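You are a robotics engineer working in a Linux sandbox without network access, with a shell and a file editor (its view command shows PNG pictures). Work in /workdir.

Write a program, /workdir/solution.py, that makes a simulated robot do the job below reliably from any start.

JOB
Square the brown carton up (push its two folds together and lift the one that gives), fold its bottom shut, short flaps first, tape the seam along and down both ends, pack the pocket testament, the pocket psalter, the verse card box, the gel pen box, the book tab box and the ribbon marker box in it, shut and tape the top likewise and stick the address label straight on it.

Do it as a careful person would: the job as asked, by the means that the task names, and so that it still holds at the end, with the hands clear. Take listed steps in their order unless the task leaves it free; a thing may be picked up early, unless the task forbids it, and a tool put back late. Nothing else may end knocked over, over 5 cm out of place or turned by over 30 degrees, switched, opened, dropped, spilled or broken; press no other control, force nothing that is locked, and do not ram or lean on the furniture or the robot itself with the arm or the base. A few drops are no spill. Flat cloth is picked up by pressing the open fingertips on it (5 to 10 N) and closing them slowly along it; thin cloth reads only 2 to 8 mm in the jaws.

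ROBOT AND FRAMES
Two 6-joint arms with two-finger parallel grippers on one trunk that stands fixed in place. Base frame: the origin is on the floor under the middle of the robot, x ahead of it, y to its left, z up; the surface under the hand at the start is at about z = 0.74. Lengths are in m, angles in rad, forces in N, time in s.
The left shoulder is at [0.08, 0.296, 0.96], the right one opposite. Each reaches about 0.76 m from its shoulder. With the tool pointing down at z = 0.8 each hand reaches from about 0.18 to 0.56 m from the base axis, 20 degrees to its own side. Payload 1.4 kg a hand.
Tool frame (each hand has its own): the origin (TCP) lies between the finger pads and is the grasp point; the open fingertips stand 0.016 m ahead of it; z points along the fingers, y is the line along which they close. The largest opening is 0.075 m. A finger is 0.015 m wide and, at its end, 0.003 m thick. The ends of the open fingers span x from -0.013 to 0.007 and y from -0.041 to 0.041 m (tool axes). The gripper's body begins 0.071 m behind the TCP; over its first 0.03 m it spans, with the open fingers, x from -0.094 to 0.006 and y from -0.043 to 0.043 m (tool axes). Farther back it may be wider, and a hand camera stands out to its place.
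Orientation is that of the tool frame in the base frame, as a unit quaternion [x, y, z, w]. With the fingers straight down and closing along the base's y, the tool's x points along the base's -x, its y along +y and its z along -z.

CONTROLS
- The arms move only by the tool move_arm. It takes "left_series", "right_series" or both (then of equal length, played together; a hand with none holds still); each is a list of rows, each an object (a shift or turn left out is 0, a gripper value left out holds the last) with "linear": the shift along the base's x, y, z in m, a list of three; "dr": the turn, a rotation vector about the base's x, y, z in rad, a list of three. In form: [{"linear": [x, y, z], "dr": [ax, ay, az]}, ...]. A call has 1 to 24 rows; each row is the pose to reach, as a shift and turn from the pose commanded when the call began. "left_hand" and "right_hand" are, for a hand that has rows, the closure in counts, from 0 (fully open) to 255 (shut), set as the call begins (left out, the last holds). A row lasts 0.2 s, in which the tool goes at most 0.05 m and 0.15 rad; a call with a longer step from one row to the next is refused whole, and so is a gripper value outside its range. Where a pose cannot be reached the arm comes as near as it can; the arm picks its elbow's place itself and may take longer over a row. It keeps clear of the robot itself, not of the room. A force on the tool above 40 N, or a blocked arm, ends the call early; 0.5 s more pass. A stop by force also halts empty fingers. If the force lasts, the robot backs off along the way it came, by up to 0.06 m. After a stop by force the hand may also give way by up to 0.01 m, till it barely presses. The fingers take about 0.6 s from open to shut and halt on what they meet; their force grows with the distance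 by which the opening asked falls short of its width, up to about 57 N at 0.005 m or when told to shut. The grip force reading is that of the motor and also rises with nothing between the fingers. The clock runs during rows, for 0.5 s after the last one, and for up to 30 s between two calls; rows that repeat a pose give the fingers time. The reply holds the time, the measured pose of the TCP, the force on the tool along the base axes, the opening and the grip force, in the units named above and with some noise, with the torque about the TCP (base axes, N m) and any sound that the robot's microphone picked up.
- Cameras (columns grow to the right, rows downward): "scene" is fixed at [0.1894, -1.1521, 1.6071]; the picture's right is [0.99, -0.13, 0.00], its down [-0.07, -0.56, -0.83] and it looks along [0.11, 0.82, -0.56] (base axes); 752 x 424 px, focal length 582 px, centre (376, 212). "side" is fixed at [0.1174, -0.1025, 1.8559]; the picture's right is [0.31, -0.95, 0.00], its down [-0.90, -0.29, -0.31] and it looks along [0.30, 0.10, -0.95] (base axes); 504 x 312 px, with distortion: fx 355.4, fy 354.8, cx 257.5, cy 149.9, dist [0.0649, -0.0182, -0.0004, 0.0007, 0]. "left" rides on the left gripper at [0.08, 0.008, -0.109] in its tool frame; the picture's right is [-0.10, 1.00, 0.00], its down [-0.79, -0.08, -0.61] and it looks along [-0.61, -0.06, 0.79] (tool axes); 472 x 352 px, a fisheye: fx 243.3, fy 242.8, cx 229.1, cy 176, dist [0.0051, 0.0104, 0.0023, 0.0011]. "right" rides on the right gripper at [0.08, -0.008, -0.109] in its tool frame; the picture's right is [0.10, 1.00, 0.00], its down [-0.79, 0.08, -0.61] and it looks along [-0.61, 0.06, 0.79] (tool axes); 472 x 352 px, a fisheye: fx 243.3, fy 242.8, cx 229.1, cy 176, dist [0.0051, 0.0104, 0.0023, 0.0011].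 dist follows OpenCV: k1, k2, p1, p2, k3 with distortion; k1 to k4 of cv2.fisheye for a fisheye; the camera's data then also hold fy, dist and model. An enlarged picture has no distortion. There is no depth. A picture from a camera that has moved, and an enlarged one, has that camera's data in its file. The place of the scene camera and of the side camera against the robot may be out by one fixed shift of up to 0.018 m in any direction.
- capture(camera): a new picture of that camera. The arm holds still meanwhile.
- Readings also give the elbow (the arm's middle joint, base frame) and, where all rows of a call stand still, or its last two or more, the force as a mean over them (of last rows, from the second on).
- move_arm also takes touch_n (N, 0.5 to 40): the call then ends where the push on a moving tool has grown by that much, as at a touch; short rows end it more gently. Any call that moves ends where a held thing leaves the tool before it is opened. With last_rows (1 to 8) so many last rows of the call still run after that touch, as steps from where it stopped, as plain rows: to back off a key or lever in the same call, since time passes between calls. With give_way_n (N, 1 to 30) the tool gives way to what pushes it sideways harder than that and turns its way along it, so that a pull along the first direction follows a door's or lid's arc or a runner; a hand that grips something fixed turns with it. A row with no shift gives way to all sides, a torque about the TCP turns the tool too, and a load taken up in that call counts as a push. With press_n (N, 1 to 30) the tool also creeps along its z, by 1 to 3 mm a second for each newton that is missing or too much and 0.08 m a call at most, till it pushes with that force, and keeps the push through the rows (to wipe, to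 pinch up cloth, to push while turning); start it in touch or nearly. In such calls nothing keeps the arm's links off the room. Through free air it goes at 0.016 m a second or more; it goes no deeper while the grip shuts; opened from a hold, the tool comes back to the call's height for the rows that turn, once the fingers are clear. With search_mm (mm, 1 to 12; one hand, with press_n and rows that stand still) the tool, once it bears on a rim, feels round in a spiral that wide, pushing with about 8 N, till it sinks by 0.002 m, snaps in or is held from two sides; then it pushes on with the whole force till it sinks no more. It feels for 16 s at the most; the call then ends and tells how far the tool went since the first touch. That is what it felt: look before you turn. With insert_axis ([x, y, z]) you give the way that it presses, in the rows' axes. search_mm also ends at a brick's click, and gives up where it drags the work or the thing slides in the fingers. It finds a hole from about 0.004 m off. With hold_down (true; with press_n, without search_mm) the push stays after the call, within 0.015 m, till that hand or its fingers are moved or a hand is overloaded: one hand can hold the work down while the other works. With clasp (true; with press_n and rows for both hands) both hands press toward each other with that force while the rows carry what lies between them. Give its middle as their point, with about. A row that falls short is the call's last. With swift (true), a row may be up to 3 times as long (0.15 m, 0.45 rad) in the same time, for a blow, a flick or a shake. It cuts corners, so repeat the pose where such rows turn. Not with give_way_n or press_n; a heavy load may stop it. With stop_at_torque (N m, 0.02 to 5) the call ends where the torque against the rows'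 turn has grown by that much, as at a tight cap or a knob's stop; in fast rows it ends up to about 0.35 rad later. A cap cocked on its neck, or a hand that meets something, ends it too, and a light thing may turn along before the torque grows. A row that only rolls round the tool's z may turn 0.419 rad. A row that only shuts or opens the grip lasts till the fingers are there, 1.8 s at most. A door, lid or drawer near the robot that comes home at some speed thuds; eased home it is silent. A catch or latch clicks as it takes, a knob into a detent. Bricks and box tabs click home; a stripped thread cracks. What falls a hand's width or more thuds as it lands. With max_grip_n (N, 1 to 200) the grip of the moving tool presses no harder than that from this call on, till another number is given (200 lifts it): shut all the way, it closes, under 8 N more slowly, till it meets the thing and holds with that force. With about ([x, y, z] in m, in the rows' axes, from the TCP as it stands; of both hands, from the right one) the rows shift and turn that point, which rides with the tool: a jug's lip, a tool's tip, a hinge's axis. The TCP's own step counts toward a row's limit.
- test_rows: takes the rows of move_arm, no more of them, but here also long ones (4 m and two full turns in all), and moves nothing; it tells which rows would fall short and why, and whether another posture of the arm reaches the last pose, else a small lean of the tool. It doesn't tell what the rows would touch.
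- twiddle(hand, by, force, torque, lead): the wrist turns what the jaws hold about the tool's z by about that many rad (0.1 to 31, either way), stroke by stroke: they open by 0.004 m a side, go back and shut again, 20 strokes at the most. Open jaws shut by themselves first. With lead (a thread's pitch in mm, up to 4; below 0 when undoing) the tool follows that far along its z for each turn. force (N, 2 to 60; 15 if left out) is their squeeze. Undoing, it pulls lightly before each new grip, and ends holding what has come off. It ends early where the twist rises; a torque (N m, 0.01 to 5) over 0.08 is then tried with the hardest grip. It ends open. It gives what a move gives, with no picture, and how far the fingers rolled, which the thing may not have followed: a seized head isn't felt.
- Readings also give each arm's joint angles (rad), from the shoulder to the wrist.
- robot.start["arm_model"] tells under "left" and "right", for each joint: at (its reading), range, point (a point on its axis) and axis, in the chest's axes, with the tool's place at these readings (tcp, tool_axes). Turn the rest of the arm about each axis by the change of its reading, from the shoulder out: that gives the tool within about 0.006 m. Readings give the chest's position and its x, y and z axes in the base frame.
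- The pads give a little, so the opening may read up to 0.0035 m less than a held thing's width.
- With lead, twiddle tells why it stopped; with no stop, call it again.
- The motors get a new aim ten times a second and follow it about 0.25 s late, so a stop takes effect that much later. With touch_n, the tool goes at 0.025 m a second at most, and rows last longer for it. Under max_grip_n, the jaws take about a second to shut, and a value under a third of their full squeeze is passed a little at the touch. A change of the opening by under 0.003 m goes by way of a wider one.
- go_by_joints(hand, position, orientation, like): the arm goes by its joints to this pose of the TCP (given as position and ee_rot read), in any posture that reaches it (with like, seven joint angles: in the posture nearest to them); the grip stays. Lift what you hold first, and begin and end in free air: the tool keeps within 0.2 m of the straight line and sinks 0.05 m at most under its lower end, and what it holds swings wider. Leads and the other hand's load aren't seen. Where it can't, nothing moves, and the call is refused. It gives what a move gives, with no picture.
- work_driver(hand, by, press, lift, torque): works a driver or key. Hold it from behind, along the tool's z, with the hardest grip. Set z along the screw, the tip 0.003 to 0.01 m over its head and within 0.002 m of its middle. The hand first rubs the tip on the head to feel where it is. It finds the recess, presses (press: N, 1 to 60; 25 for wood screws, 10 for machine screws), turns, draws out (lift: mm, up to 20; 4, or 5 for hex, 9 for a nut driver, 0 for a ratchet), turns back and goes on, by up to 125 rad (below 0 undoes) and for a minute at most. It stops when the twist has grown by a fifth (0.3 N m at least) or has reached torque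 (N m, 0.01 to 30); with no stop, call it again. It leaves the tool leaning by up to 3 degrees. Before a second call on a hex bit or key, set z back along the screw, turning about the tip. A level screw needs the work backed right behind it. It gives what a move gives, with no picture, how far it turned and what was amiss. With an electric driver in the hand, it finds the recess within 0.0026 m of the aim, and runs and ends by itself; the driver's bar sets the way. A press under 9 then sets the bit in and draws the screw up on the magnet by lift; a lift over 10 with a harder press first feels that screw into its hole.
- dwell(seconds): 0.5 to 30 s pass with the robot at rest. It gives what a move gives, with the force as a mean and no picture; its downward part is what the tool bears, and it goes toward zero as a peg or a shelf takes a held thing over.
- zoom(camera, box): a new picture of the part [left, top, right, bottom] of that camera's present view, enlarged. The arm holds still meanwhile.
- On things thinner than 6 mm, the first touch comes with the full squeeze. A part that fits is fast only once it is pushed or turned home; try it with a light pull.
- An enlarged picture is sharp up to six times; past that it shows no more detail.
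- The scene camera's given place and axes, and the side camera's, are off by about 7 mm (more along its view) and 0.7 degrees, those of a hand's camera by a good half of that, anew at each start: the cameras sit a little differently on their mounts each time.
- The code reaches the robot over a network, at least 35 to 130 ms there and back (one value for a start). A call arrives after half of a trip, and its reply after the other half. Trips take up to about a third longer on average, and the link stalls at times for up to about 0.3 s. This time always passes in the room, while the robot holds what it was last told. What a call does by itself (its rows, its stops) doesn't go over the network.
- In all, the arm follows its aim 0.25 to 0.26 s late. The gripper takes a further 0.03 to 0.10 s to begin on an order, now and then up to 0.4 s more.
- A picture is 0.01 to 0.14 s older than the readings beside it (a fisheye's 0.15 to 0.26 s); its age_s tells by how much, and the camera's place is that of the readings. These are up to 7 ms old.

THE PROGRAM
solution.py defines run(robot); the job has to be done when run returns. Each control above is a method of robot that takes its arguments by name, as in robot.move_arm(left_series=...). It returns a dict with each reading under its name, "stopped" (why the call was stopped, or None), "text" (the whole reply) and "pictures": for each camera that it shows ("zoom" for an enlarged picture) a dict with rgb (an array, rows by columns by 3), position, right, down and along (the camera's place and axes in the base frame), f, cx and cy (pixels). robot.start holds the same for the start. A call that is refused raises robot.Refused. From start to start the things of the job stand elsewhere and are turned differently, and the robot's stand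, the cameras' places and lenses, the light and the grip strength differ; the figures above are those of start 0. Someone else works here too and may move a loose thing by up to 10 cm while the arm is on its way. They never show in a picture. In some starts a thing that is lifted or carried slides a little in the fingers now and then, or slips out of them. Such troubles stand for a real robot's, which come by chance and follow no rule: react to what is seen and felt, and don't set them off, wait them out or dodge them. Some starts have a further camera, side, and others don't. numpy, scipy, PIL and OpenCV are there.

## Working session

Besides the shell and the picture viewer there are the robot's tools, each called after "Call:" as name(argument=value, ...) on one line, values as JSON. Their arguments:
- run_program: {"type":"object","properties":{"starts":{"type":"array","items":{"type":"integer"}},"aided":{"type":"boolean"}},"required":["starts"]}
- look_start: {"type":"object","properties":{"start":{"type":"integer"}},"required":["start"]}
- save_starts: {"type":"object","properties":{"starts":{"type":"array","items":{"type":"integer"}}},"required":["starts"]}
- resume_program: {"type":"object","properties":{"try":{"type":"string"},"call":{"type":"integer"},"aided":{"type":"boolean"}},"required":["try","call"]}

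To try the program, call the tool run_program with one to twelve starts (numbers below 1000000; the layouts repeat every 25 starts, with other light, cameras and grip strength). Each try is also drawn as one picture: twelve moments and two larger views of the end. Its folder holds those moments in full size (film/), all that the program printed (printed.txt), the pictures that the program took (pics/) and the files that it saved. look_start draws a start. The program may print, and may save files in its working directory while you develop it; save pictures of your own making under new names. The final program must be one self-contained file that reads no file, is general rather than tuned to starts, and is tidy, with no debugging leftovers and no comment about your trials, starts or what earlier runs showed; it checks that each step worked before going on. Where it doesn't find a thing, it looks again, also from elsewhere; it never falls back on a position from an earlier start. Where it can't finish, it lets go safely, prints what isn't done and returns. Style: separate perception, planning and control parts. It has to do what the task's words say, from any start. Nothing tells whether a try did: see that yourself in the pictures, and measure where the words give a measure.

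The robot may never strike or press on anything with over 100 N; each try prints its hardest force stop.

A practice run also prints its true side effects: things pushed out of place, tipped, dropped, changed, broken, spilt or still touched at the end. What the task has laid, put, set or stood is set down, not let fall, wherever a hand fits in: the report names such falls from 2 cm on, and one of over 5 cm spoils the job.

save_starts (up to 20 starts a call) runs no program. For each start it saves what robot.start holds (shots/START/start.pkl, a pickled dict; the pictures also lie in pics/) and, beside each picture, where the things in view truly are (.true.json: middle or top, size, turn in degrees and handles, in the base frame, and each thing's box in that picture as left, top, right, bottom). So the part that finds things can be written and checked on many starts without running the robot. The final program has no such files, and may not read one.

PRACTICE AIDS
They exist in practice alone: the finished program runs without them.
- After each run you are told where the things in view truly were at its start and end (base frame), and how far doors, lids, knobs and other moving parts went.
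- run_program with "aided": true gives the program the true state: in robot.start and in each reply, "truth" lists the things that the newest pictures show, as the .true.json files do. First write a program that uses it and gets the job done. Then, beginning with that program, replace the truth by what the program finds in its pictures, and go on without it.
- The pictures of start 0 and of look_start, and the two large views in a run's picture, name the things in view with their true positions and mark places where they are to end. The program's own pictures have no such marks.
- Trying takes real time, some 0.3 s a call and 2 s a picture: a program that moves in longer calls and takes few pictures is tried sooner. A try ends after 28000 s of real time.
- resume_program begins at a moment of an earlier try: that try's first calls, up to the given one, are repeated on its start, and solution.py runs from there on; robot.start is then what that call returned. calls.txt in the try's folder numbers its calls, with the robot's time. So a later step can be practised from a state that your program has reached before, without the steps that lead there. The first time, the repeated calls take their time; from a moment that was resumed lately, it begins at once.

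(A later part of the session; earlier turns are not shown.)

```bash
cd /workdir && ls src tools && wc -l src/*
```

```text
src:
00_head.py
10_geometry.py
20_arm.py
30_things.py
40_perception.py
42_fitting.py
45_scout.py
50_planning.py
52_plan_carton.py
54_plan_tape.py
56_plan_goods.py
60_control.py
70_job.py

tools:
bak
build
creep
dry
dryall
ed
lg
log
mont.py
py
rips
sol
sub.py
sum
v
    31 src/00_head.py
   124 src/10_geometry.py
   143 src/20_arm.py
   191 src/30_things.py
   161 src/40_perception.py
   274 src/42_fitting.py
   229 src/45_scout.py
   212 src/50_planning.py
   338 src/52_plan_carton.py
   206 src/54_plan_tape.py
   191 src/56_plan_goods.py
   171 src/60_control.py
   409 src/70_job.py
  2680 total
```

```bash
cd /workdir && cat tools/build tools/dryall tools/sum tools/sol && cat solution.py
```

```text
#!/bin/bash
# build [out]: joins src/*.py into one file
out=${1:-/workdir/dev/sol.py}; first=1; : > $out.tmp
for f in /workdir/src/*.py; do [ $first = 1 ] || printf '\n\n' >> $out.tmp; first=0; cat $f >> $out.tmp; done; mv $out.tmp $out
#!/bin/bash
# dryall N...: dry runs on two processors
/workdir/tools/build; echo "$@" | xargs -n1 -P2 sh -c 'OMP_NUM_THREADS=1 OPENBLAS_NUM_THREADS=1 python3 /workdir/dev/dry.py $0 2>&1 | tail -n 3' | sort -n | cut -c1-${W:-300}
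#!/bin/bash
# sum run: per start, last step and setbacks
for d in /workdir/runs/$1_start*; do echo "${d##*start} $(grep '^== step' $d/log.txt | tail -1 | cut -c4-)"; awk '/^== step/{s=$3} /^[a-zA-Z]/{print "    " s ": " substr($0,1,'${W:-110}')}' $d/log.txt | uniq -c | sed 's/^ *1 //;s/^ *\([0-9]*\)  /  x\1/'; done
#!/bin/bash
# sol 'args': writes a dev solution.py and rebuilds
/workdir/tools/build; printf "import sys; sys.path.insert(0,'/workdir/dev')\nimport rig\ndef run(robot): rig.run(robot,$1)\n" > /workdir/solution.py
import sys; sys.path.insert(0,'/workdir/dev')
import rig
def run(robot): rig.run(robot,tries=3)
```

```bash
cd /workdir && tools/bak post100 && time LIM=0.2 tools/dryall 2 16 5 10 && cat dev/rig.py
```

```text
2 [0.424 0.054] drag85 ABABAB
5 [ 0.386 -0.017] crack0.feel:r.free=-0.33(finger/gun) raise0.lower:r.free=-0.29(finger/gun) drag35 drag60 ABABAB
10 [ 0.387 -0.009] drag110 drag85 BAABAB
16 [ 0.485 -0.019] carry0.near:r.free=0.19(body/gun) drag85 drag135 ABABAB
"""dev wrapper: call counting, snapshots, logging, truth-backed perception"""
import sys;sys.path.insert(0,'/workdir/dev')
import re,sol,pickle,glob,time,traceback
from sol import *
from fake import explain,fmt
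class Proxy:
    def __init__(s,robot,n=0):
        s.r=robot;s.n=n;s.start=robot.start;s.Refused=robot.Refused;s.truth={};s.seen={};s.note(robot.start)
        if 'left_position' not in s.start: s.start=s.dwell(seconds=.5)
    def note(s,r):
        if r.get('truth'): s.seen={t['name']:t for t in r['truth']};s.truth.update(s.seen)
    def __getattr__(s,k):
        def f(**kw):
            r=getattr(s.r,k)(**kw);s.n+=1;s.note(r)
            if k in('move_arm','go_by_joints'):
                for l in r['text'].splitlines():
                    if not re.match(r'(time|left_|right_|chest|heard|stopped|stops so|left joints allow|right joints allow)',l):print(f'  !{s.n}',l[:420])
            return r
        return f
    def state(s,only=None):
        o=[]
        for n,t in sorted(s.seen.items()):
            if 'now' in t:
                if min(abs(t['now']),abs(t['now']-90))>2.5 and 'back wall' not in n and 'right wall' not in n:o.append(''.join(a[0] for a in n.split()[2:4])+f"={t['now']:.0f}")
            elif n in('brown carton',only) or (n=='address label' and len(JOB[0].world.packed)==6 and JOB[0].world.hold is None) or (n=='red tape gun' and JOB[0].world.hold is None):o.append(f"{n.split()[-1]}{t['centre']} y{t['yaw']} t{t['tilt']}")
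        return ' '.join(o)
NAMES={};OPT=dict(shots=(),verbose=True)
_tune=Planner.tune
def tune(self,build,*a,**k):
    t=time.time();p=_tune(self,build,*a,**k);n=build.__qualname__.split('.')[0][5:]
    for key,m in p.moves.items(): m.label=f'{n}.{key}'
    if (p.room<.9 or (n!='look' and OPT['verbose'])) and not (n=='pick' and (a==(0,) or p.room<-1)): print(f' plan {n} {p.room:.2f} {time.time()-t:.1f}s',fmt(p.values),explain(self,p.moves,min(.9,p.room+.1)))
    return p
Planner.tune=tune
def roller(c):
    j=JOB[0]
    if j.world.hold is None:return ' TIP'+''.join(str(np.round(place(inverse(j.world.carton.mouth),[place(c.tool(h),[TIP])[0]])[0]*1e3).astype(int)) for h in HANDS) if OPT.get('tips') else ''
    G=c.tool('right')@inverse(gun_grip(*j.world.hold));M=inverse(j.world.carton.mouth)@G;t=c.robot.seen.get('red tape gun')
    return f" ROLL{np.round(origin(M)*1e3).astype(int)} t{np.degrees(np.arctan2(M[1,0],-M[2,0])):.0f}"+(f" d{np.round((origin(j.S@shift(t['centre']))-origin(G@at(-.1415,.0505)))*1e3).astype(int)}T{t['tilt']}" if t and hasattr(j,'S') else '')
_play=Control.play;_follow=Control.follow;LABS=[]
def play(self,*moves,**o):
    LABS[:]=[getattr(m,'label',None) for m in moves];self.heard=[];_play(self,*moves,**o)
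def follow(self,m,o):
    lab=LABS.pop(0);self.ROWS=OPT.get('trace',{}).get(lab,24);n=len(self.heard)
    try:_follow(self,m,o)
    finally:
        if (lab or o or self.heard[n:]) and OPT['verbose']:
            s=''
            for h in m.paths:
                e=origin(self.tool(h))-origin(path(m.paths[h])[-1]);s+=f" {h[0]}:e{np.round(e*1e3).astype(int)} F{np.round(self.reply[h+'_ft_force']).astype(int)}"+(f" w={self.width(h)}" if o else '')
            print(f"  #{self.robot.n} {lab}{s}{roller(self)}",''.join(h[0] for h in self.heard[n:]).upper(),'|',self.robot.state(OPT.get('item')))
    if lab in OPT.get('hand_shots',()): JOB[0].hands(lab)
    if lab in OPT['shots']: JOB[0].shot(lab)
    if lab in OPT.get('side_shots',()): JOB[0].shot(lab,cam='side')
Control.play=play;Control.follow=follow
_of=Move.of
def of(m,h):
    n=_of(m,h)
    if hasattr(m,'label'):n.label=m.label
    return n
Move.of=of
_send=Control.send
def send(self,rows,o):
    try:_send(self,rows,o)
    finally:self.heard+=[x for l in self.reply['text'].splitlines() if l.startswith('heard:') for x in l[6:].replace(',',' ').split()]
    if self.ROWS<24:
        print('     .',*[f"{h[0]}:e{np.round((origin(self.reading(h))-origin(rows[h][-1]))*1e3).astype(int)} F{np.round(self.reply[h+'_ft_force']).astype(int)}"+(f" q{np.degrees(self.reply[h+'_joint angles']).round().astype(int) if 0 else np.degrees(Arm(h).solve(self.reading(h))[0]).round().astype(int)} dq{np.degrees(Arm(h).solve(self.reading(h))[0]-Arm(h).solve(rows[h][-1])[0])[3:].round().astype(int)}" if OPT.get('joints') else '') for h in rows],roller(self),''.join(h[0] for h in self.heard).upper(),self.robot.state(OPT.get('item')))
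        if OPT.get('film')=='hands':JOB[0].hands('t')
        elif OPT.get('film'):JOB[0].shot('t')
Control.send=send
JOB=[None]
def err(A,B,m=360):return '%d,%d,%d'%(*((origin(A)-origin(B))[:2]*1e3).round(),round((heading(A)-heading(B)+m/2)%m-m/2))
def true_carton(T,tumbles):
    t=T['brown carton'];g=on_table(*t['centre'][:2],(t['yaw']+180)%180-90)@at([0,1,0,-1][tumbles]*HALF_WIDTH)
    f=lambda e:tuple(T.get(f'brown carton {w} {e} flap',{}).get('now',-1) for w in('front','left','back','right'))
    return Carton(getattr(JOB[0],'S',np.eye(4))@g,tumbles,T['brown carton left wall']['now'],f('bottom'),f('top'))
def cs(c):return f"t{c.tumbles} w{c.wall:.0f}"+(' '+'/'.join('%.0f'%a for a in c.upper_flaps) if c.tumbles%2 else '')
Q=[]
def spy(name,show):
    f=getattr(sol,name)
    def g(*a,**k):r=f(*a,**k);Q.append(show(r));return r
    setattr(sol,name,g)
spy('refine',lambda r:'%.2f'%r[1]+('@%.0f'%(1e3*norm(r[0])) if len(r[0])==2 else ''));spy('calibrate',lambda r:'%d views min %.2f med %.2f'%(len(r[2]),r[2].min(),np.median(r[2])));spy('taped_shares',lambda r:fmt({k[0]:v for k,v in r.items()}))
class Eyes(Scout):
    pics=[];depth=0;unsettled=()
    def glance(s,h,X,r):
        c=s.cameras[h];p=s.control.zoom(h,c.box(s.world,X,r));s.pics.append(dict(pic=p,cam=pickle.dumps(c),world=pickle.dumps(s.world)));return c.view(s.world,p)
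    def compare(s,name,a,r):
        w=s.world;R=s.control.robot;T=R.truth;j=JOB[0]
        if name=='calibrate':
            if not w.carton:return
            if T:j.S=np.eye(4);j.S=w.carton.ground@inverse(true_carton(T,0).ground)
            return err(w.carton.ground,np.eye(4))+' J '+str(np.degrees([a.errors[3:6] for a in w.arms.values()]).round().astype(int).ravel())
        S=getattr(j,'S',np.eye(4));P=lambda n,yaw=90:S@shift(T[n]['centre'])@Rz(T[n]['yaw']+yaw)
        if name=='find_carton':
            o=f"{err(w.carton.ground,np.eye(4))} {cs(w.carton)}"
            if T:
                t=T['brown carton'];k=[c.tumbles for c in a or[w.carton] if (abs(t['tilt']-90)<30)==c.tumbles%2];c=true_carton(T,(k or[w.carton.tumbles])[0]);o+=f" true {err(w.carton.ground,c.ground)} {cs(c)}"
                if OPT.get('lean') and(r is None or c.tumbles!=w.carton.tumbles or norm(origin(c.ground)-origin(w.carton.ground))>.008 or abs(c.wall-w.carton.wall)>6 or c.tumbles%2 and np.abs(np.subtract(c.upper_flaps,w.carton.upper_flaps)).max()>25):
                    w.carton=c;o+=' LEANED'
            return o
        if name=='find_gun':return 'tilt %.0f/%s home '%(np.degrees(np.arccos(min(1,w.gun[2,2]))),T.get('red tape gun',{}).get('tilt'))+err(w.gun,w.gun if w.gun_home is None else w.gun_home)+(' true '+err(w.gun,P('red tape gun',0)@at(.1415,-.0505)) if 'red tape gun' in T else '')
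        if name=='find_hold':
            G=s.control.tool('right')@inverse(gun_grip(*w.hold));t=R.seen.get('red tape gun')
            return '%.0f %.0f %.0f'%tuple(w.hold*(1,1e3,1e3))+(f" true {((origin(G@at(-.1415,.0505))-origin(P('red tape gun')))*1e3).round()} tilt {np.degrees(np.arccos(abs(G[2,2]))):.0f}/{t['tilt']} yaw {heading(G):.0f}/{t['yaw']}" if t else '')
        if name=='find_label':return err(w.feeder,P('address label')) if 'address label' in T else ''
        if name=='overview':return ' '.join(err(g,P(n),180) for n,g in w.items.items() if n in T)
        if name=='find_item':OPT['item']=a[0];return err(w.items[a[0]],np.eye(4),180)+(' true '+err(w.items[a[0]],P(a[0]),180) if a[0] in T else '')
        if name=='find_packed':return str(r)+(' '+err(w.packed[a[0]],Rz(90),180)+(' true '+err(w.carton.ground@w.packed[a[0]],P(a[0]),180) if a[0] in T else '') if r else '')
        if name=='sights':return str(r)+(' true '+err(w.items[a[0]],P(a[0]),180) if a[0] in T else '')
        if name=='label_on_carton':return None if r is None else err(inverse(w.carton.mouth)@r,Rz(90))
        if name=='find_pinch':return str(a[0][0].round())+' -> '+str(None if r is None else (r*(1,1e3,1e3)).round(1))
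        return r
def logged(name):
    def g(s,*a,**k):
        r=e=None;t=time.process_time();n=len(s.pics);before=pickle.dumps(s.world);del Q[:]
        try:r=getattr(Scout,name)(s,*a,**k)
        except Setback as x:e=x
        R=s.control.robot;o=s.compare(name,a,r);j=JOB[0]
        print(f'  {"?" if e else "*"}{R.n} {name} {o} q',*Q,f'{time.process_time()-t:.0f}s');del Q[:]
        if s.pics[n:]:pickle.dump(dict(pics=s.pics[n:],args=a,truth=R.truth,S=getattr(j,'S',None),before=before,after=pickle.dumps(s.world),reply={k:v for k,v in s.control.reply.items() if k!='pictures'}),open(f'see_{R.n:04d}_{name}.pkl','wb'))
        del s.pics[n:]
        if OPT.get('lean'):
            if name in('stayed','sees_packed'):return True
            if name=='bare_parts':return set()
            if name=='find_carton' and e:return []
        if e:raise e
        return r
    setattr(Eyes,name,g)
for n in('calibrate','stayed','find_carton','bare_parts','find_gun','find_hold','find_label','find_pinch','label_on_carton','overview','find_item','sights','find_packed'):logged(n)
class Dev(Job):
    k=0
    def __init__(s,robot):sol.Scout=lambda c:0;Job.__init__(s,robot);s.scout=Eyes.__new__(Eyes);s.scout.control,s.scout.world=s.control,s.world
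    def hands(s,name):
        s.k+=1;cv2.imwrite(f'v{s.k:02d}_{name}.png',np.vstack([s.control.robot.capture(camera=h)['pictures'][h]['rgb'] for h in HANDS])[:,:,::-1])
    def shot(s,name,X=None,r=.25,cam=None):
        cam=cam or OPT.get('cam','scene');R=s.control.robot
        if cam=='side' and 'side' not in OPT: OPT['side']=R.capture(camera='side')['pictures']['side']
        p=s.scene_data if cam=='scene' else OPT['side'];H,W=p['rgb'].shape[:2];X=origin(s.world.carton.mouth) if X is None else X
        c=(X-p['position'])@np.c_[p['right'],p['down'],p['along']];u=np.array([p['cx'],p['cy']])+p['f']*c[:2]/c[2];r=r*p['f']/c[2]
        z=R.zoom(camera=cam,box=[int(max(0,u[0]-r)),int(max(0,u[1]-r*.8)),int(min(W-1,u[0]+r)),int(min(H-1,u[1]+r*.8))])['pictures']['zoom']
        s.k+=1;cv2.imwrite(f'v{s.k:02d}_{name}.png'.replace(' ',''),z['rgb'][:,:,::-1]);return z
_withdraw=Control.withdraw
def withdraw(c):
    if c.world.carton:JOB[0].shot(f'setback{c.robot.n}',r=.4)
    _withdraw(c)
Control.withdraw=withdraw
def run(robot,src=None,step=0,upto=99,tries=None,**opt):
    OPT.update(opt);R=Proxy(robot);sys.stdout=open('log.txt','w',buffering=1)
    job=JOB[0]=Dev(R)
    if tries:Dev.TRIES=tries
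    if src:
        n,truth,job.scout.cameras,st=pickle.load(open(glob.glob(f'/workdir/runs/{src}/snap{step:02d}.pkl')[0],'rb'))
        R.n+=n;R.truth={**truth,**R.truth} if R.truth else {};job.world.__dict__.update(st.pop('world').__dict__);job.__dict__.update(st);job.k=0
    else: job.scene_data=robot.start['pictures']['scene'];Scout.__init__(job.scout,job.control)
    S=job.steps()
    for i in range(step,len(S)+1):
        pickle.dump((R.n,R.truth,job.scout.cameras,{k:v for k,v in job.__dict__.items() if k not in('control','scout','views')}),open(f'snap{i:02d}.pkl','wb'))
        print(f"== step {i} call {R.n} {job.control.reply['time']:.0f}s cpu {time.process_time():.0f}",S[i][0] if i<len(S) else 'end')
        if i>upto or i==len(S):
            if OPT.get('end'):job.shot('end',cam=OPT['end'])
            break
        try:
            if not job.attempt(*S[i]):print('FAIL gave up');job.give_up();break
        except Exception: print('FAIL',[f'{f.name}:{f.lineno}' for f in traceback.extract_tb(sys.exc_info()[2])][1:],repr(sys.exc_info()[1]));break
    return job
real	2m26.753s
user	4m37.274s
sys	0m2.515s
```

```bash
cd /workdir && cat src/00_head.py src/70_job.py
```

```text
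"""Set up, pack, tape and label a shipping carton with two arms.

The file has five parts: models (geometry, arms, things), perception, planning,
control, and the job, which strings the steps together and checks each of them.
Poses are 4 x 4 matrices in the base frame; a stack of them is a path. Lengths
are in metres and forces in newtons; angles are in degrees, except joint angles.
"""
import re
from collections import namedtuple
from contextlib import contextmanager, suppress
from copy import copy
from dataclasses import dataclass, field, replace
from functools import partial

import cv2
import numpy as np
from scipy.optimize import least_squares
from scipy.spatial.transform import Rotation

HANDS = ("left", "right")
SIDE = {"left": 1.0, "right": -1.0}
TABLE = 0.74


class Setback(Exception):
    """A step did not have its effect, or cannot be carried out."""


def require(condition, complaint):
    if not condition:
        raise Setback(complaint)
# ======================================================================================
# The job
# ======================================================================================

SWIVEL_GRIP = 12        # so light that the gun's handle turns between the pads
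LIGHT_GRIP = 20


class Job:
    """The steps of the job. Each does what is left of it, so that it can be tried again."""

    TRIES = 6
    TIDY = "put the tape gun back"      # the one step without which the others can go on
    LET_GO = "set down what is held"

    def __init__(self, robot):
        self.world = World()
        self.control = Control(robot, self.world)
        self.scout = Scout(self.control)
        self.setbacks = 0               # in the present step
        self.views = []                 # of the carton, after the latest work on it
        self.bare = set()               # the parts of the upper end that still need tape
        self.item = None                # the name of the item that is being packed
        self.item_grip = None           # the left tool in the frame of the item that it holds
        self.pinch = None               # the arguments of label_grip, while the label is held
        self.way_back = None            # the moves that lead to where the held thing belongs

    def steps(self):
        goods = [("pack the goods", self.pack)] * len(ITEMS)
        tidy = (self.TIDY, self.return_gun)
        return [("find the things", self.scout.survey), ("square the carton", self.square),
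                ("stand it bottom up", partial(self.tumble, 1)), ("fold the bottom", self.fold),
                ("tape the bottom", self.tape), tidy, ("stand it upright", partial(self.tumble, 3)), *goods,
                ("fold the top", self.fold), ("tape the top", self.tape), tidy,
                ("lay the label on", self.lay_label), ("press the label on", self.press_label)]

    def attempt(self, name, step):
        """Whether the step has worked, at once or after some setbacks."""
        for self.setbacks in range(self.TRIES):
            try:
                if self.scout.unsettled and name not in (self.TIDY, self.LET_GO):
                    self.scout.find_carton()
                step()
                return True
            except Setback as setback:
                print(f"{name}: {setback}")
                self.recover()
        return False

    def recover(self):
        """After a setback, note what has slipped out of the fingers, and get clear."""
        world, control = self.world, self.control
        control.wait(1)
        for hand in [hand for hand in world.load if not control.holds(hand) and self.pinch is None]:
            x, y, _ = place(control.tool(hand), all_corners(world.load[hand])).mean(0)
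            self.way_back = None
            if hand == "left":
                world.items[self.item], self.item_grip = on_table(x, y), None
            else:
                world.gun = on_table(x, y, heading(world.gun_home)) @ at(0.14, -0.05, GUN_HALF_WIDTH)
                world.hold = None
            with suppress(Setback):
                control.release(hand, FULL_OPENING)
        if world.hold is not None:
            with suppress(Setback):
                control.grip("right")
        control.withdraw()

    def approach(self, find, planner, solids):
        """Go to a manoeuvre's start, anew if the thing was moved meanwhile; gives plan and moves."""
        plan = planner(self.world)
        moves = self.control.begin(plan)
        if not self.scout.stayed(solids, plan.moves["hover"].paths):
            find()
            plan = planner(self.world)
            moves = self.control.begin(plan)
        return plan, moves

    def put_back(self):
        """Set the held thing down where it belongs."""
        over, down = self.way_back
        self.control.go(over)
        self.control.play(down)
        self.control.release(*down.paths, min(self.control.width(*down.paths) + 0.025, FULL_OPENING))
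        self.way_back = None
        self.control.play(over)

    def give_up(self):
        """Put down what the hands hold, and take them away."""
        if self.world.hold is not None:
            self.attempt(self.TIDY, self.return_gun)
        if self.way_back:
            self.attempt(self.LET_GO, lambda: self.way_back and self.put_back())
        if self.world.carton:
            with suppress(Setback):
                self.control.stand_back()

    # ---- the carton ----

    def approach_carton(self, planner):
        return self.approach(self.scout.find_carton, planner, self.world.carton.solids())

    @contextmanager
    def watching(self, wanted, *others):
        """Whatever comes of the work on the carton, see afterwards in which state it is."""
        before = self.world.carton
        try:
            yield
            self.world.carton = wanted
        except Setback as setback:
            print(setback)
            self.recover()
        self.views = self.scout.find_carton(wanted, before, *others)

    def square(self):
        world, control = self.world, self.control
        if self.setbacks:
            self.scout.find_gun()       # the carton may have pushed it
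        if world.carton.wall < 12:
            squeeze, height = min(20 + 3 * self.setbacks, 27), (0.0093, 0.0105, 0.008)[self.setbacks % 3]
            _, moves = self.approach_carton(partial(plan_crack, squeeze=squeeze, height=height))
            with self.watching(Carton(place_to_open(world), wall=23)):
                control.play(*moves.values())
            require(world.carton.wall >= 12, "the fold has not given")
        plan, moves = self.approach_carton(plan_raise)
        ground = on_table(origin(world.carton.ground)[0], plan.values["y"])
        with self.watching(Carton(ground, wall=85), Carton(ground, wall=55)):
            control.play(*moves.values())
        require(world.carton.wall > 77, "the walls have sprung back")

    def carry(self, tumbles):
        world = self.world
        plan, moves = self.approach_carton(partial(plan_carry, tumbles=tumbles))
        wanted = replace(world.carton, ground=destination(plan), tumbles=world.carton.tumbles + tumbles, wall=90)
        skewed = [replace(state, ground=state.ground @ Rz(skew), wall=90 - skew)
                  for state in (wanted, world.carton) for skew in (-22, 22) if state.loose]
        with self.watching(wanted, *skewed):
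            self.control.play(*moves.values())
        require(world.carton.tumbles == wanted.tumbles, "the carton has not turned")

    def tumble(self, tumbles):
        world = self.world
        if world.carton.tumbles == 0 and world.carton.wall < 77:
            if abs(heading(world.carton.ground)) > 25:
                self.carry(0)
            self.square()
        while world.carton.tumbles < tumbles:
            self.carry(1)
        for _ in range(3):
            skew = 90 - world.carton.wall
            if abs(skew) < 5 or not world.carton.loose:
                return
            plan, moves = self.approach_carton(partial(plan_true_up, overshoot=np.clip(1.5 * skew, -15, 20)))
            with self.watching(replace(world.carton, ground=destination(plan), wall=90)):
                self.control.play(*moves.values())
        require(abs(90 - world.carton.wall) < 7, "the carton is out of square")

    def seat(self, leeway=1):
        """Bring the carton back to the work place if it has wandered off and there is room to clasp it."""
        if self.world.load or at_work_place(self.world, leeway):
            return
        if plan_carry(self.world, 0).room > 0.1 - 0.1 * self.setbacks:
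            self.carry(0)

    def fold(self):
        world, control = self.world, self.control
        self.seat()
        near_up, far_up = (angle < 25 for angle in world.carton.upper_flaps[:2])
        moves = self.approach_carton(plan_short_flaps)[1] if near_up and far_up else {}
        unpin = [moves.pop("unpin")] if "unpin" in moves else []
        first, second = reversed(HANDS) if near_up and not far_up else HANDS
        alone = {"left", second} if world.packed or near_up != far_up else ()
        states = [world.carton.with_upper_flaps(near, far, 86, 86) for near in (ROOF, 0) for far in (ROOF, 0)]
        with self.watching(*states):
            control.play(*moves.values())
            world.carton = states[-1]
            hover, *folding, free = plan_long_flaps(world, alone).moves.values()
            if alone:
                control.go(hover.of(first))
                control.play(*(replace(move.of(first), rest=0) for move in folding), *unpin)
                hover, folding = hover.of(second), [move.of(second) for move in folding]
            control.go(hover)
            control.play(*folding, free)
        require(min(world.carton.upper_flaps) > 25, "a flap still stands up")
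        self.bare = {"left end", "seam", "right end"}

    # ---- the tape ----

    def tape(self):
        world, scout = self.world, self.scout
        if world.hold is not None and (self.setbacks % 2 == 0 or not at_work_place(world, 2)):
            self.put_gun()      # for a fresh grip, and to have both hands for the carton
        if self.bare and world.hold is None:
            if not self.gun_is_home():
                self.fetch_gun()
            self.seat()
            self.take_gun()
        if "right end" in self.bare or (self.bare and not self.flaps_are_held()):
            self.lay(plan_tack)
            self.bare.discard("right end")
        if self.bare:
            self.lay(plan_strip)
            self.bare = scout.bare_parts(self.views)
        if not self.bare:
            if world.hold is not None:
                self.put_gun()
            views = scout.find_carton()
            views.append(scout.look("right", origin(world.carton.mouth @ at(y=-END_WALL)), 0.12, 0.3, 58, 42))
            self.bare = scout.bare_parts(views) - {"left end"}
        require(not self.bare, f"no tape is seen on: {', '.join(self.bare)}")

    def gun_is_home(self):
        if self.world.gun is None:
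            return False
        offset = inverse(self.world.gun_home @ shift(GUN_BALANCE)) @ self.world.gun @ shift(GUN_BALANCE)
        return norm(origin(offset)) < 0.035 and abs(heading(offset)) < 20 and offset[2, 2] > cos(15)

    def return_gun(self):
        if self.world.hold is not None:
            self.put_gun()
        if not self.gun_is_home():
            self.fetch_gun()
        require(self.gun_is_home(), "the tape gun is not in its place")

    def fetch_gun(self):
        world, control, scout = self.world, self.control, self.scout
        if "right" not in world.load:
            scout.find_gun()
            if self.gun_is_home():
                return
            _, moves = self.approach(scout.find_gun, plan_fetch_gun, gun_solids(world.gun))
            control.play(moves["lower"])
            control.grasp("right", 200, GUN_HANDLE_THICKNESS)
            world.load["right"], world.gun = gun_solids(inverse(world.tool("right")) @ world.gun), None
            self.way_back = moves["over"], moves["land"]
            control.play(moves["lift"])
        try:
            self.put_back()
        finally:
            world.gun = None if self.way_back else world.gun_home
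        scout.find_gun()

    def take_gun(self):
        world, control, scout = self.world, self.control, self.scout
        left_at_home = self.gun_is_home()
        scout.find_gun()
        _, moves = self.approach(scout.find_gun, plan_take_gun, gun_solids(world.gun))
        if left_at_home and not self.gun_is_home():
            world.gun_home = world.gun      # someone else has given it a new place
        control.play(moves["lower"])
        control.grasp("right", SWIVEL_GRIP, GUN_HANDLE_THICKNESS)
        world.hold_gun((work_pitch(world) - 4, 0, 0))
        control.play(moves["swivel"])
        control.grip("right")
        control.play(moves["lift"])

    def lay(self, planner):
        world, control = self.world, self.control
        self.nudge()
        self.scout.find_hold()
        control.stand_back("right")
        plan, moves = self.approach_carton(planner)
        require(stands_firm(world), "the carton stands over the table's edge")
        states = [world.carton.with_upper_flaps(near, far, 90, 90)
                  for near, far in ((90, 90), (90, 75), (75, 90), (75, 75), (ROOF + 5, ROOF + 5))]
        with self.watching(*states):
            control.play(moves.pop("hold"))
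            world.carton, control.sounds = states[0], ""
            control.go(moves["near"])
            control.play(*moves.values(), plan.moves["hover"])
            require("rip" in control.sounds, "no tape has come off the roll")
            control.play(*control.begin(plan_strip_end(world)).values())
        require(world.hold is not None, "the tape gun has slipped out of the hand")
        require(self.flaps_are_held(), "the tape does not hold the flaps")

    def flaps_are_held(self):
        return min(self.world.carton.upper_flaps[:2]) > 85

    def nudge(self):
        """With the gun in hand, bring the carton back if it has been dragged toward the gun's place."""
        world = self.world
        way = work_place(world, world.carton.tumbles)["y"][0] - origin(world.carton.ground)[1]
        if way > 0.05:
            self.control.stand_back("left")
            with self.watching(replace(world.carton, ground=world.carton.ground @ at(y=way))):
                self.control.play(*self.control.begin(plan_nudge(world, way)).values())

    def put_gun(self):
        world, control = self.world, self.control
        with suppress(Setback):
            self.nudge()
            self.scout.find_hold()
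            control.stand_back("left")
        moves = control.begin(plan_put_gun(world))
        control.play(moves["land"])
        control.grip("right", SWIVEL_GRIP)
        control.play(moves["swivel"])
        control.release("right", 0.05)
        world.gun, world.hold = world.gun_home, None
        control.play(moves["free"])
        self.scout.find_gun()

    # ---- the goods and the label ----

    def pack(self):
        world = self.world
        if self.item is None:
            self.seat()
            self.item = next_item(world)
        elif self.item in world.items and world.carton.is_under(world.items[self.item]):
            self.scout.find_fallen(self.item)
        if self.item in world.items:
            self.draw_near(self.item)
            self.pick(self.item)
        if self.item not in world.packed:
            self.stow(self.item)
        self.item = None

    def stow(self, name):
        world, control, scout = self.world, self.control, self.scout
        plan, berth = plan_stow(world, name, self.item_grip)
        moves = control.begin(plan)
        control.play(moves["enter"], moves["land"])
        require(control.holds("left"), f"the {name} has slipped out of the hand")
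        self.item_grip = self.way_back = None
        world.items[name] = world.carton.ground @ berth     # until it is seen there
        control.release("left", moves["free"].opening["left"])
        control.play(moves["free"])
        require(scout.find_packed(name, berth), f"the {name} is not to be seen in the carton")
        scout.find_carton()

    def draw_near(self, name):
        world, control = self.world, self.control
        self.scout.find_item(name)
        for _ in range(4):
            if within_reach(world, name):
                return
            goal = drag_goal(world, name)
            require(goal is not None, f"there is no way to bring the {name} within reach")
            control.play(*control.begin(plan_drag(world, name, goal)).values())
            world.items[name] = goal
            self.scout.find_item(name)

    def pick(self, name):
        world, control = self.world, self.control
        control.begin(plan_pick(world, name))
        require(self.scout.sights(name), f"the {name} is no longer where it was")
        plan = plan_pick(world, name)
        over, down = Move(plan.moves["hover"].paths), control.begin(plan)["lower"]
        control.play(down)
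        control.grasp("left", LIGHT_GRIP, ITEMS[name][1])
        self.item_grip, self.way_back = item_grip(name, plan.values["pitch"], 0), (over, down)
        del world.items[name]
        world.load["left"] = item_solids(name, inverse(self.item_grip))
        control.play(over)

    def lay_label(self):
        world, control, scout = self.world, self.control, self.scout
        if self.pinch is None:
            if self.setbacks and scout.label_on_carton() is not None:
                return
            self.seat(leeway=2)
            self.peel_label()
        pinch = scout.find_pinch(self.pinch)
        if pinch is None:
            scout.find_label()
            self.pinch = self.way_back = None
            control.release("right", FULL_OPENING)
            raise Setback("the label has stayed on its feeder")
        self.pinch, world.load["right"] = pinch, label_solids(inverse(label_grip(*pinch)))
        lay, pin, *let_go = control.begin(plan_label(world, pinch)).values()
        control.play(lay, pin)
        self.pinch = self.way_back = None
        del world.load["right"]
        control.play(*let_go)

    def peel_label(self):
        world, control, scout = self.world, self.control, self.scout
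        scout.find_label()
        plan, moves = self.approach(scout.find_label, plan_peel, label_solids(world.feeder))
        control.play(moves["enter"])
        control.grip("right", LIGHT_GRIP)
        self.pinch = np.array([plan.values["yaw"], 0, 0])
        self.way_back = (Move({"right": at(z=0.1) @ world.tool("right")}), Move({"right": world.tool("right")}, 0.01))
        world.load["right"] = label_solids(inverse(label_grip(*self.pinch)))
        control.play(moves["peel"])

    def press_label(self):
        world, control, scout = self.world, self.control, self.scout
        label = scout.label_on_carton()
        require(label is not None, "the label is not to be seen on the carton")
        control.play(*control.begin(plan_dab(world, label)).values())
        label = scout.label_on_carton()
        scout.find_carton()
        require(label is not None, "the label has not stayed on the carton")
        require(abs(heading(inverse(world.carton.mouth @ Rz(90)) @ label)) < 8, "the label lies askew")


def run(robot):
    job, undone = Job(robot), []
    for name, step in job.steps():
        if set(undone) - {job.TIDY} or job.world.load or not job.attempt(name, step):
            undone.append(name)
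    if not undone:
        print("The carton is packed, taped and labelled.")
        return
    job.give_up()
    print("Not done: " + "; ".join(dict.fromkeys(undone)))
    print("Not packed: " + (", ".join(name for name in ITEMS if name not in job.world.packed) or "nothing"))
```

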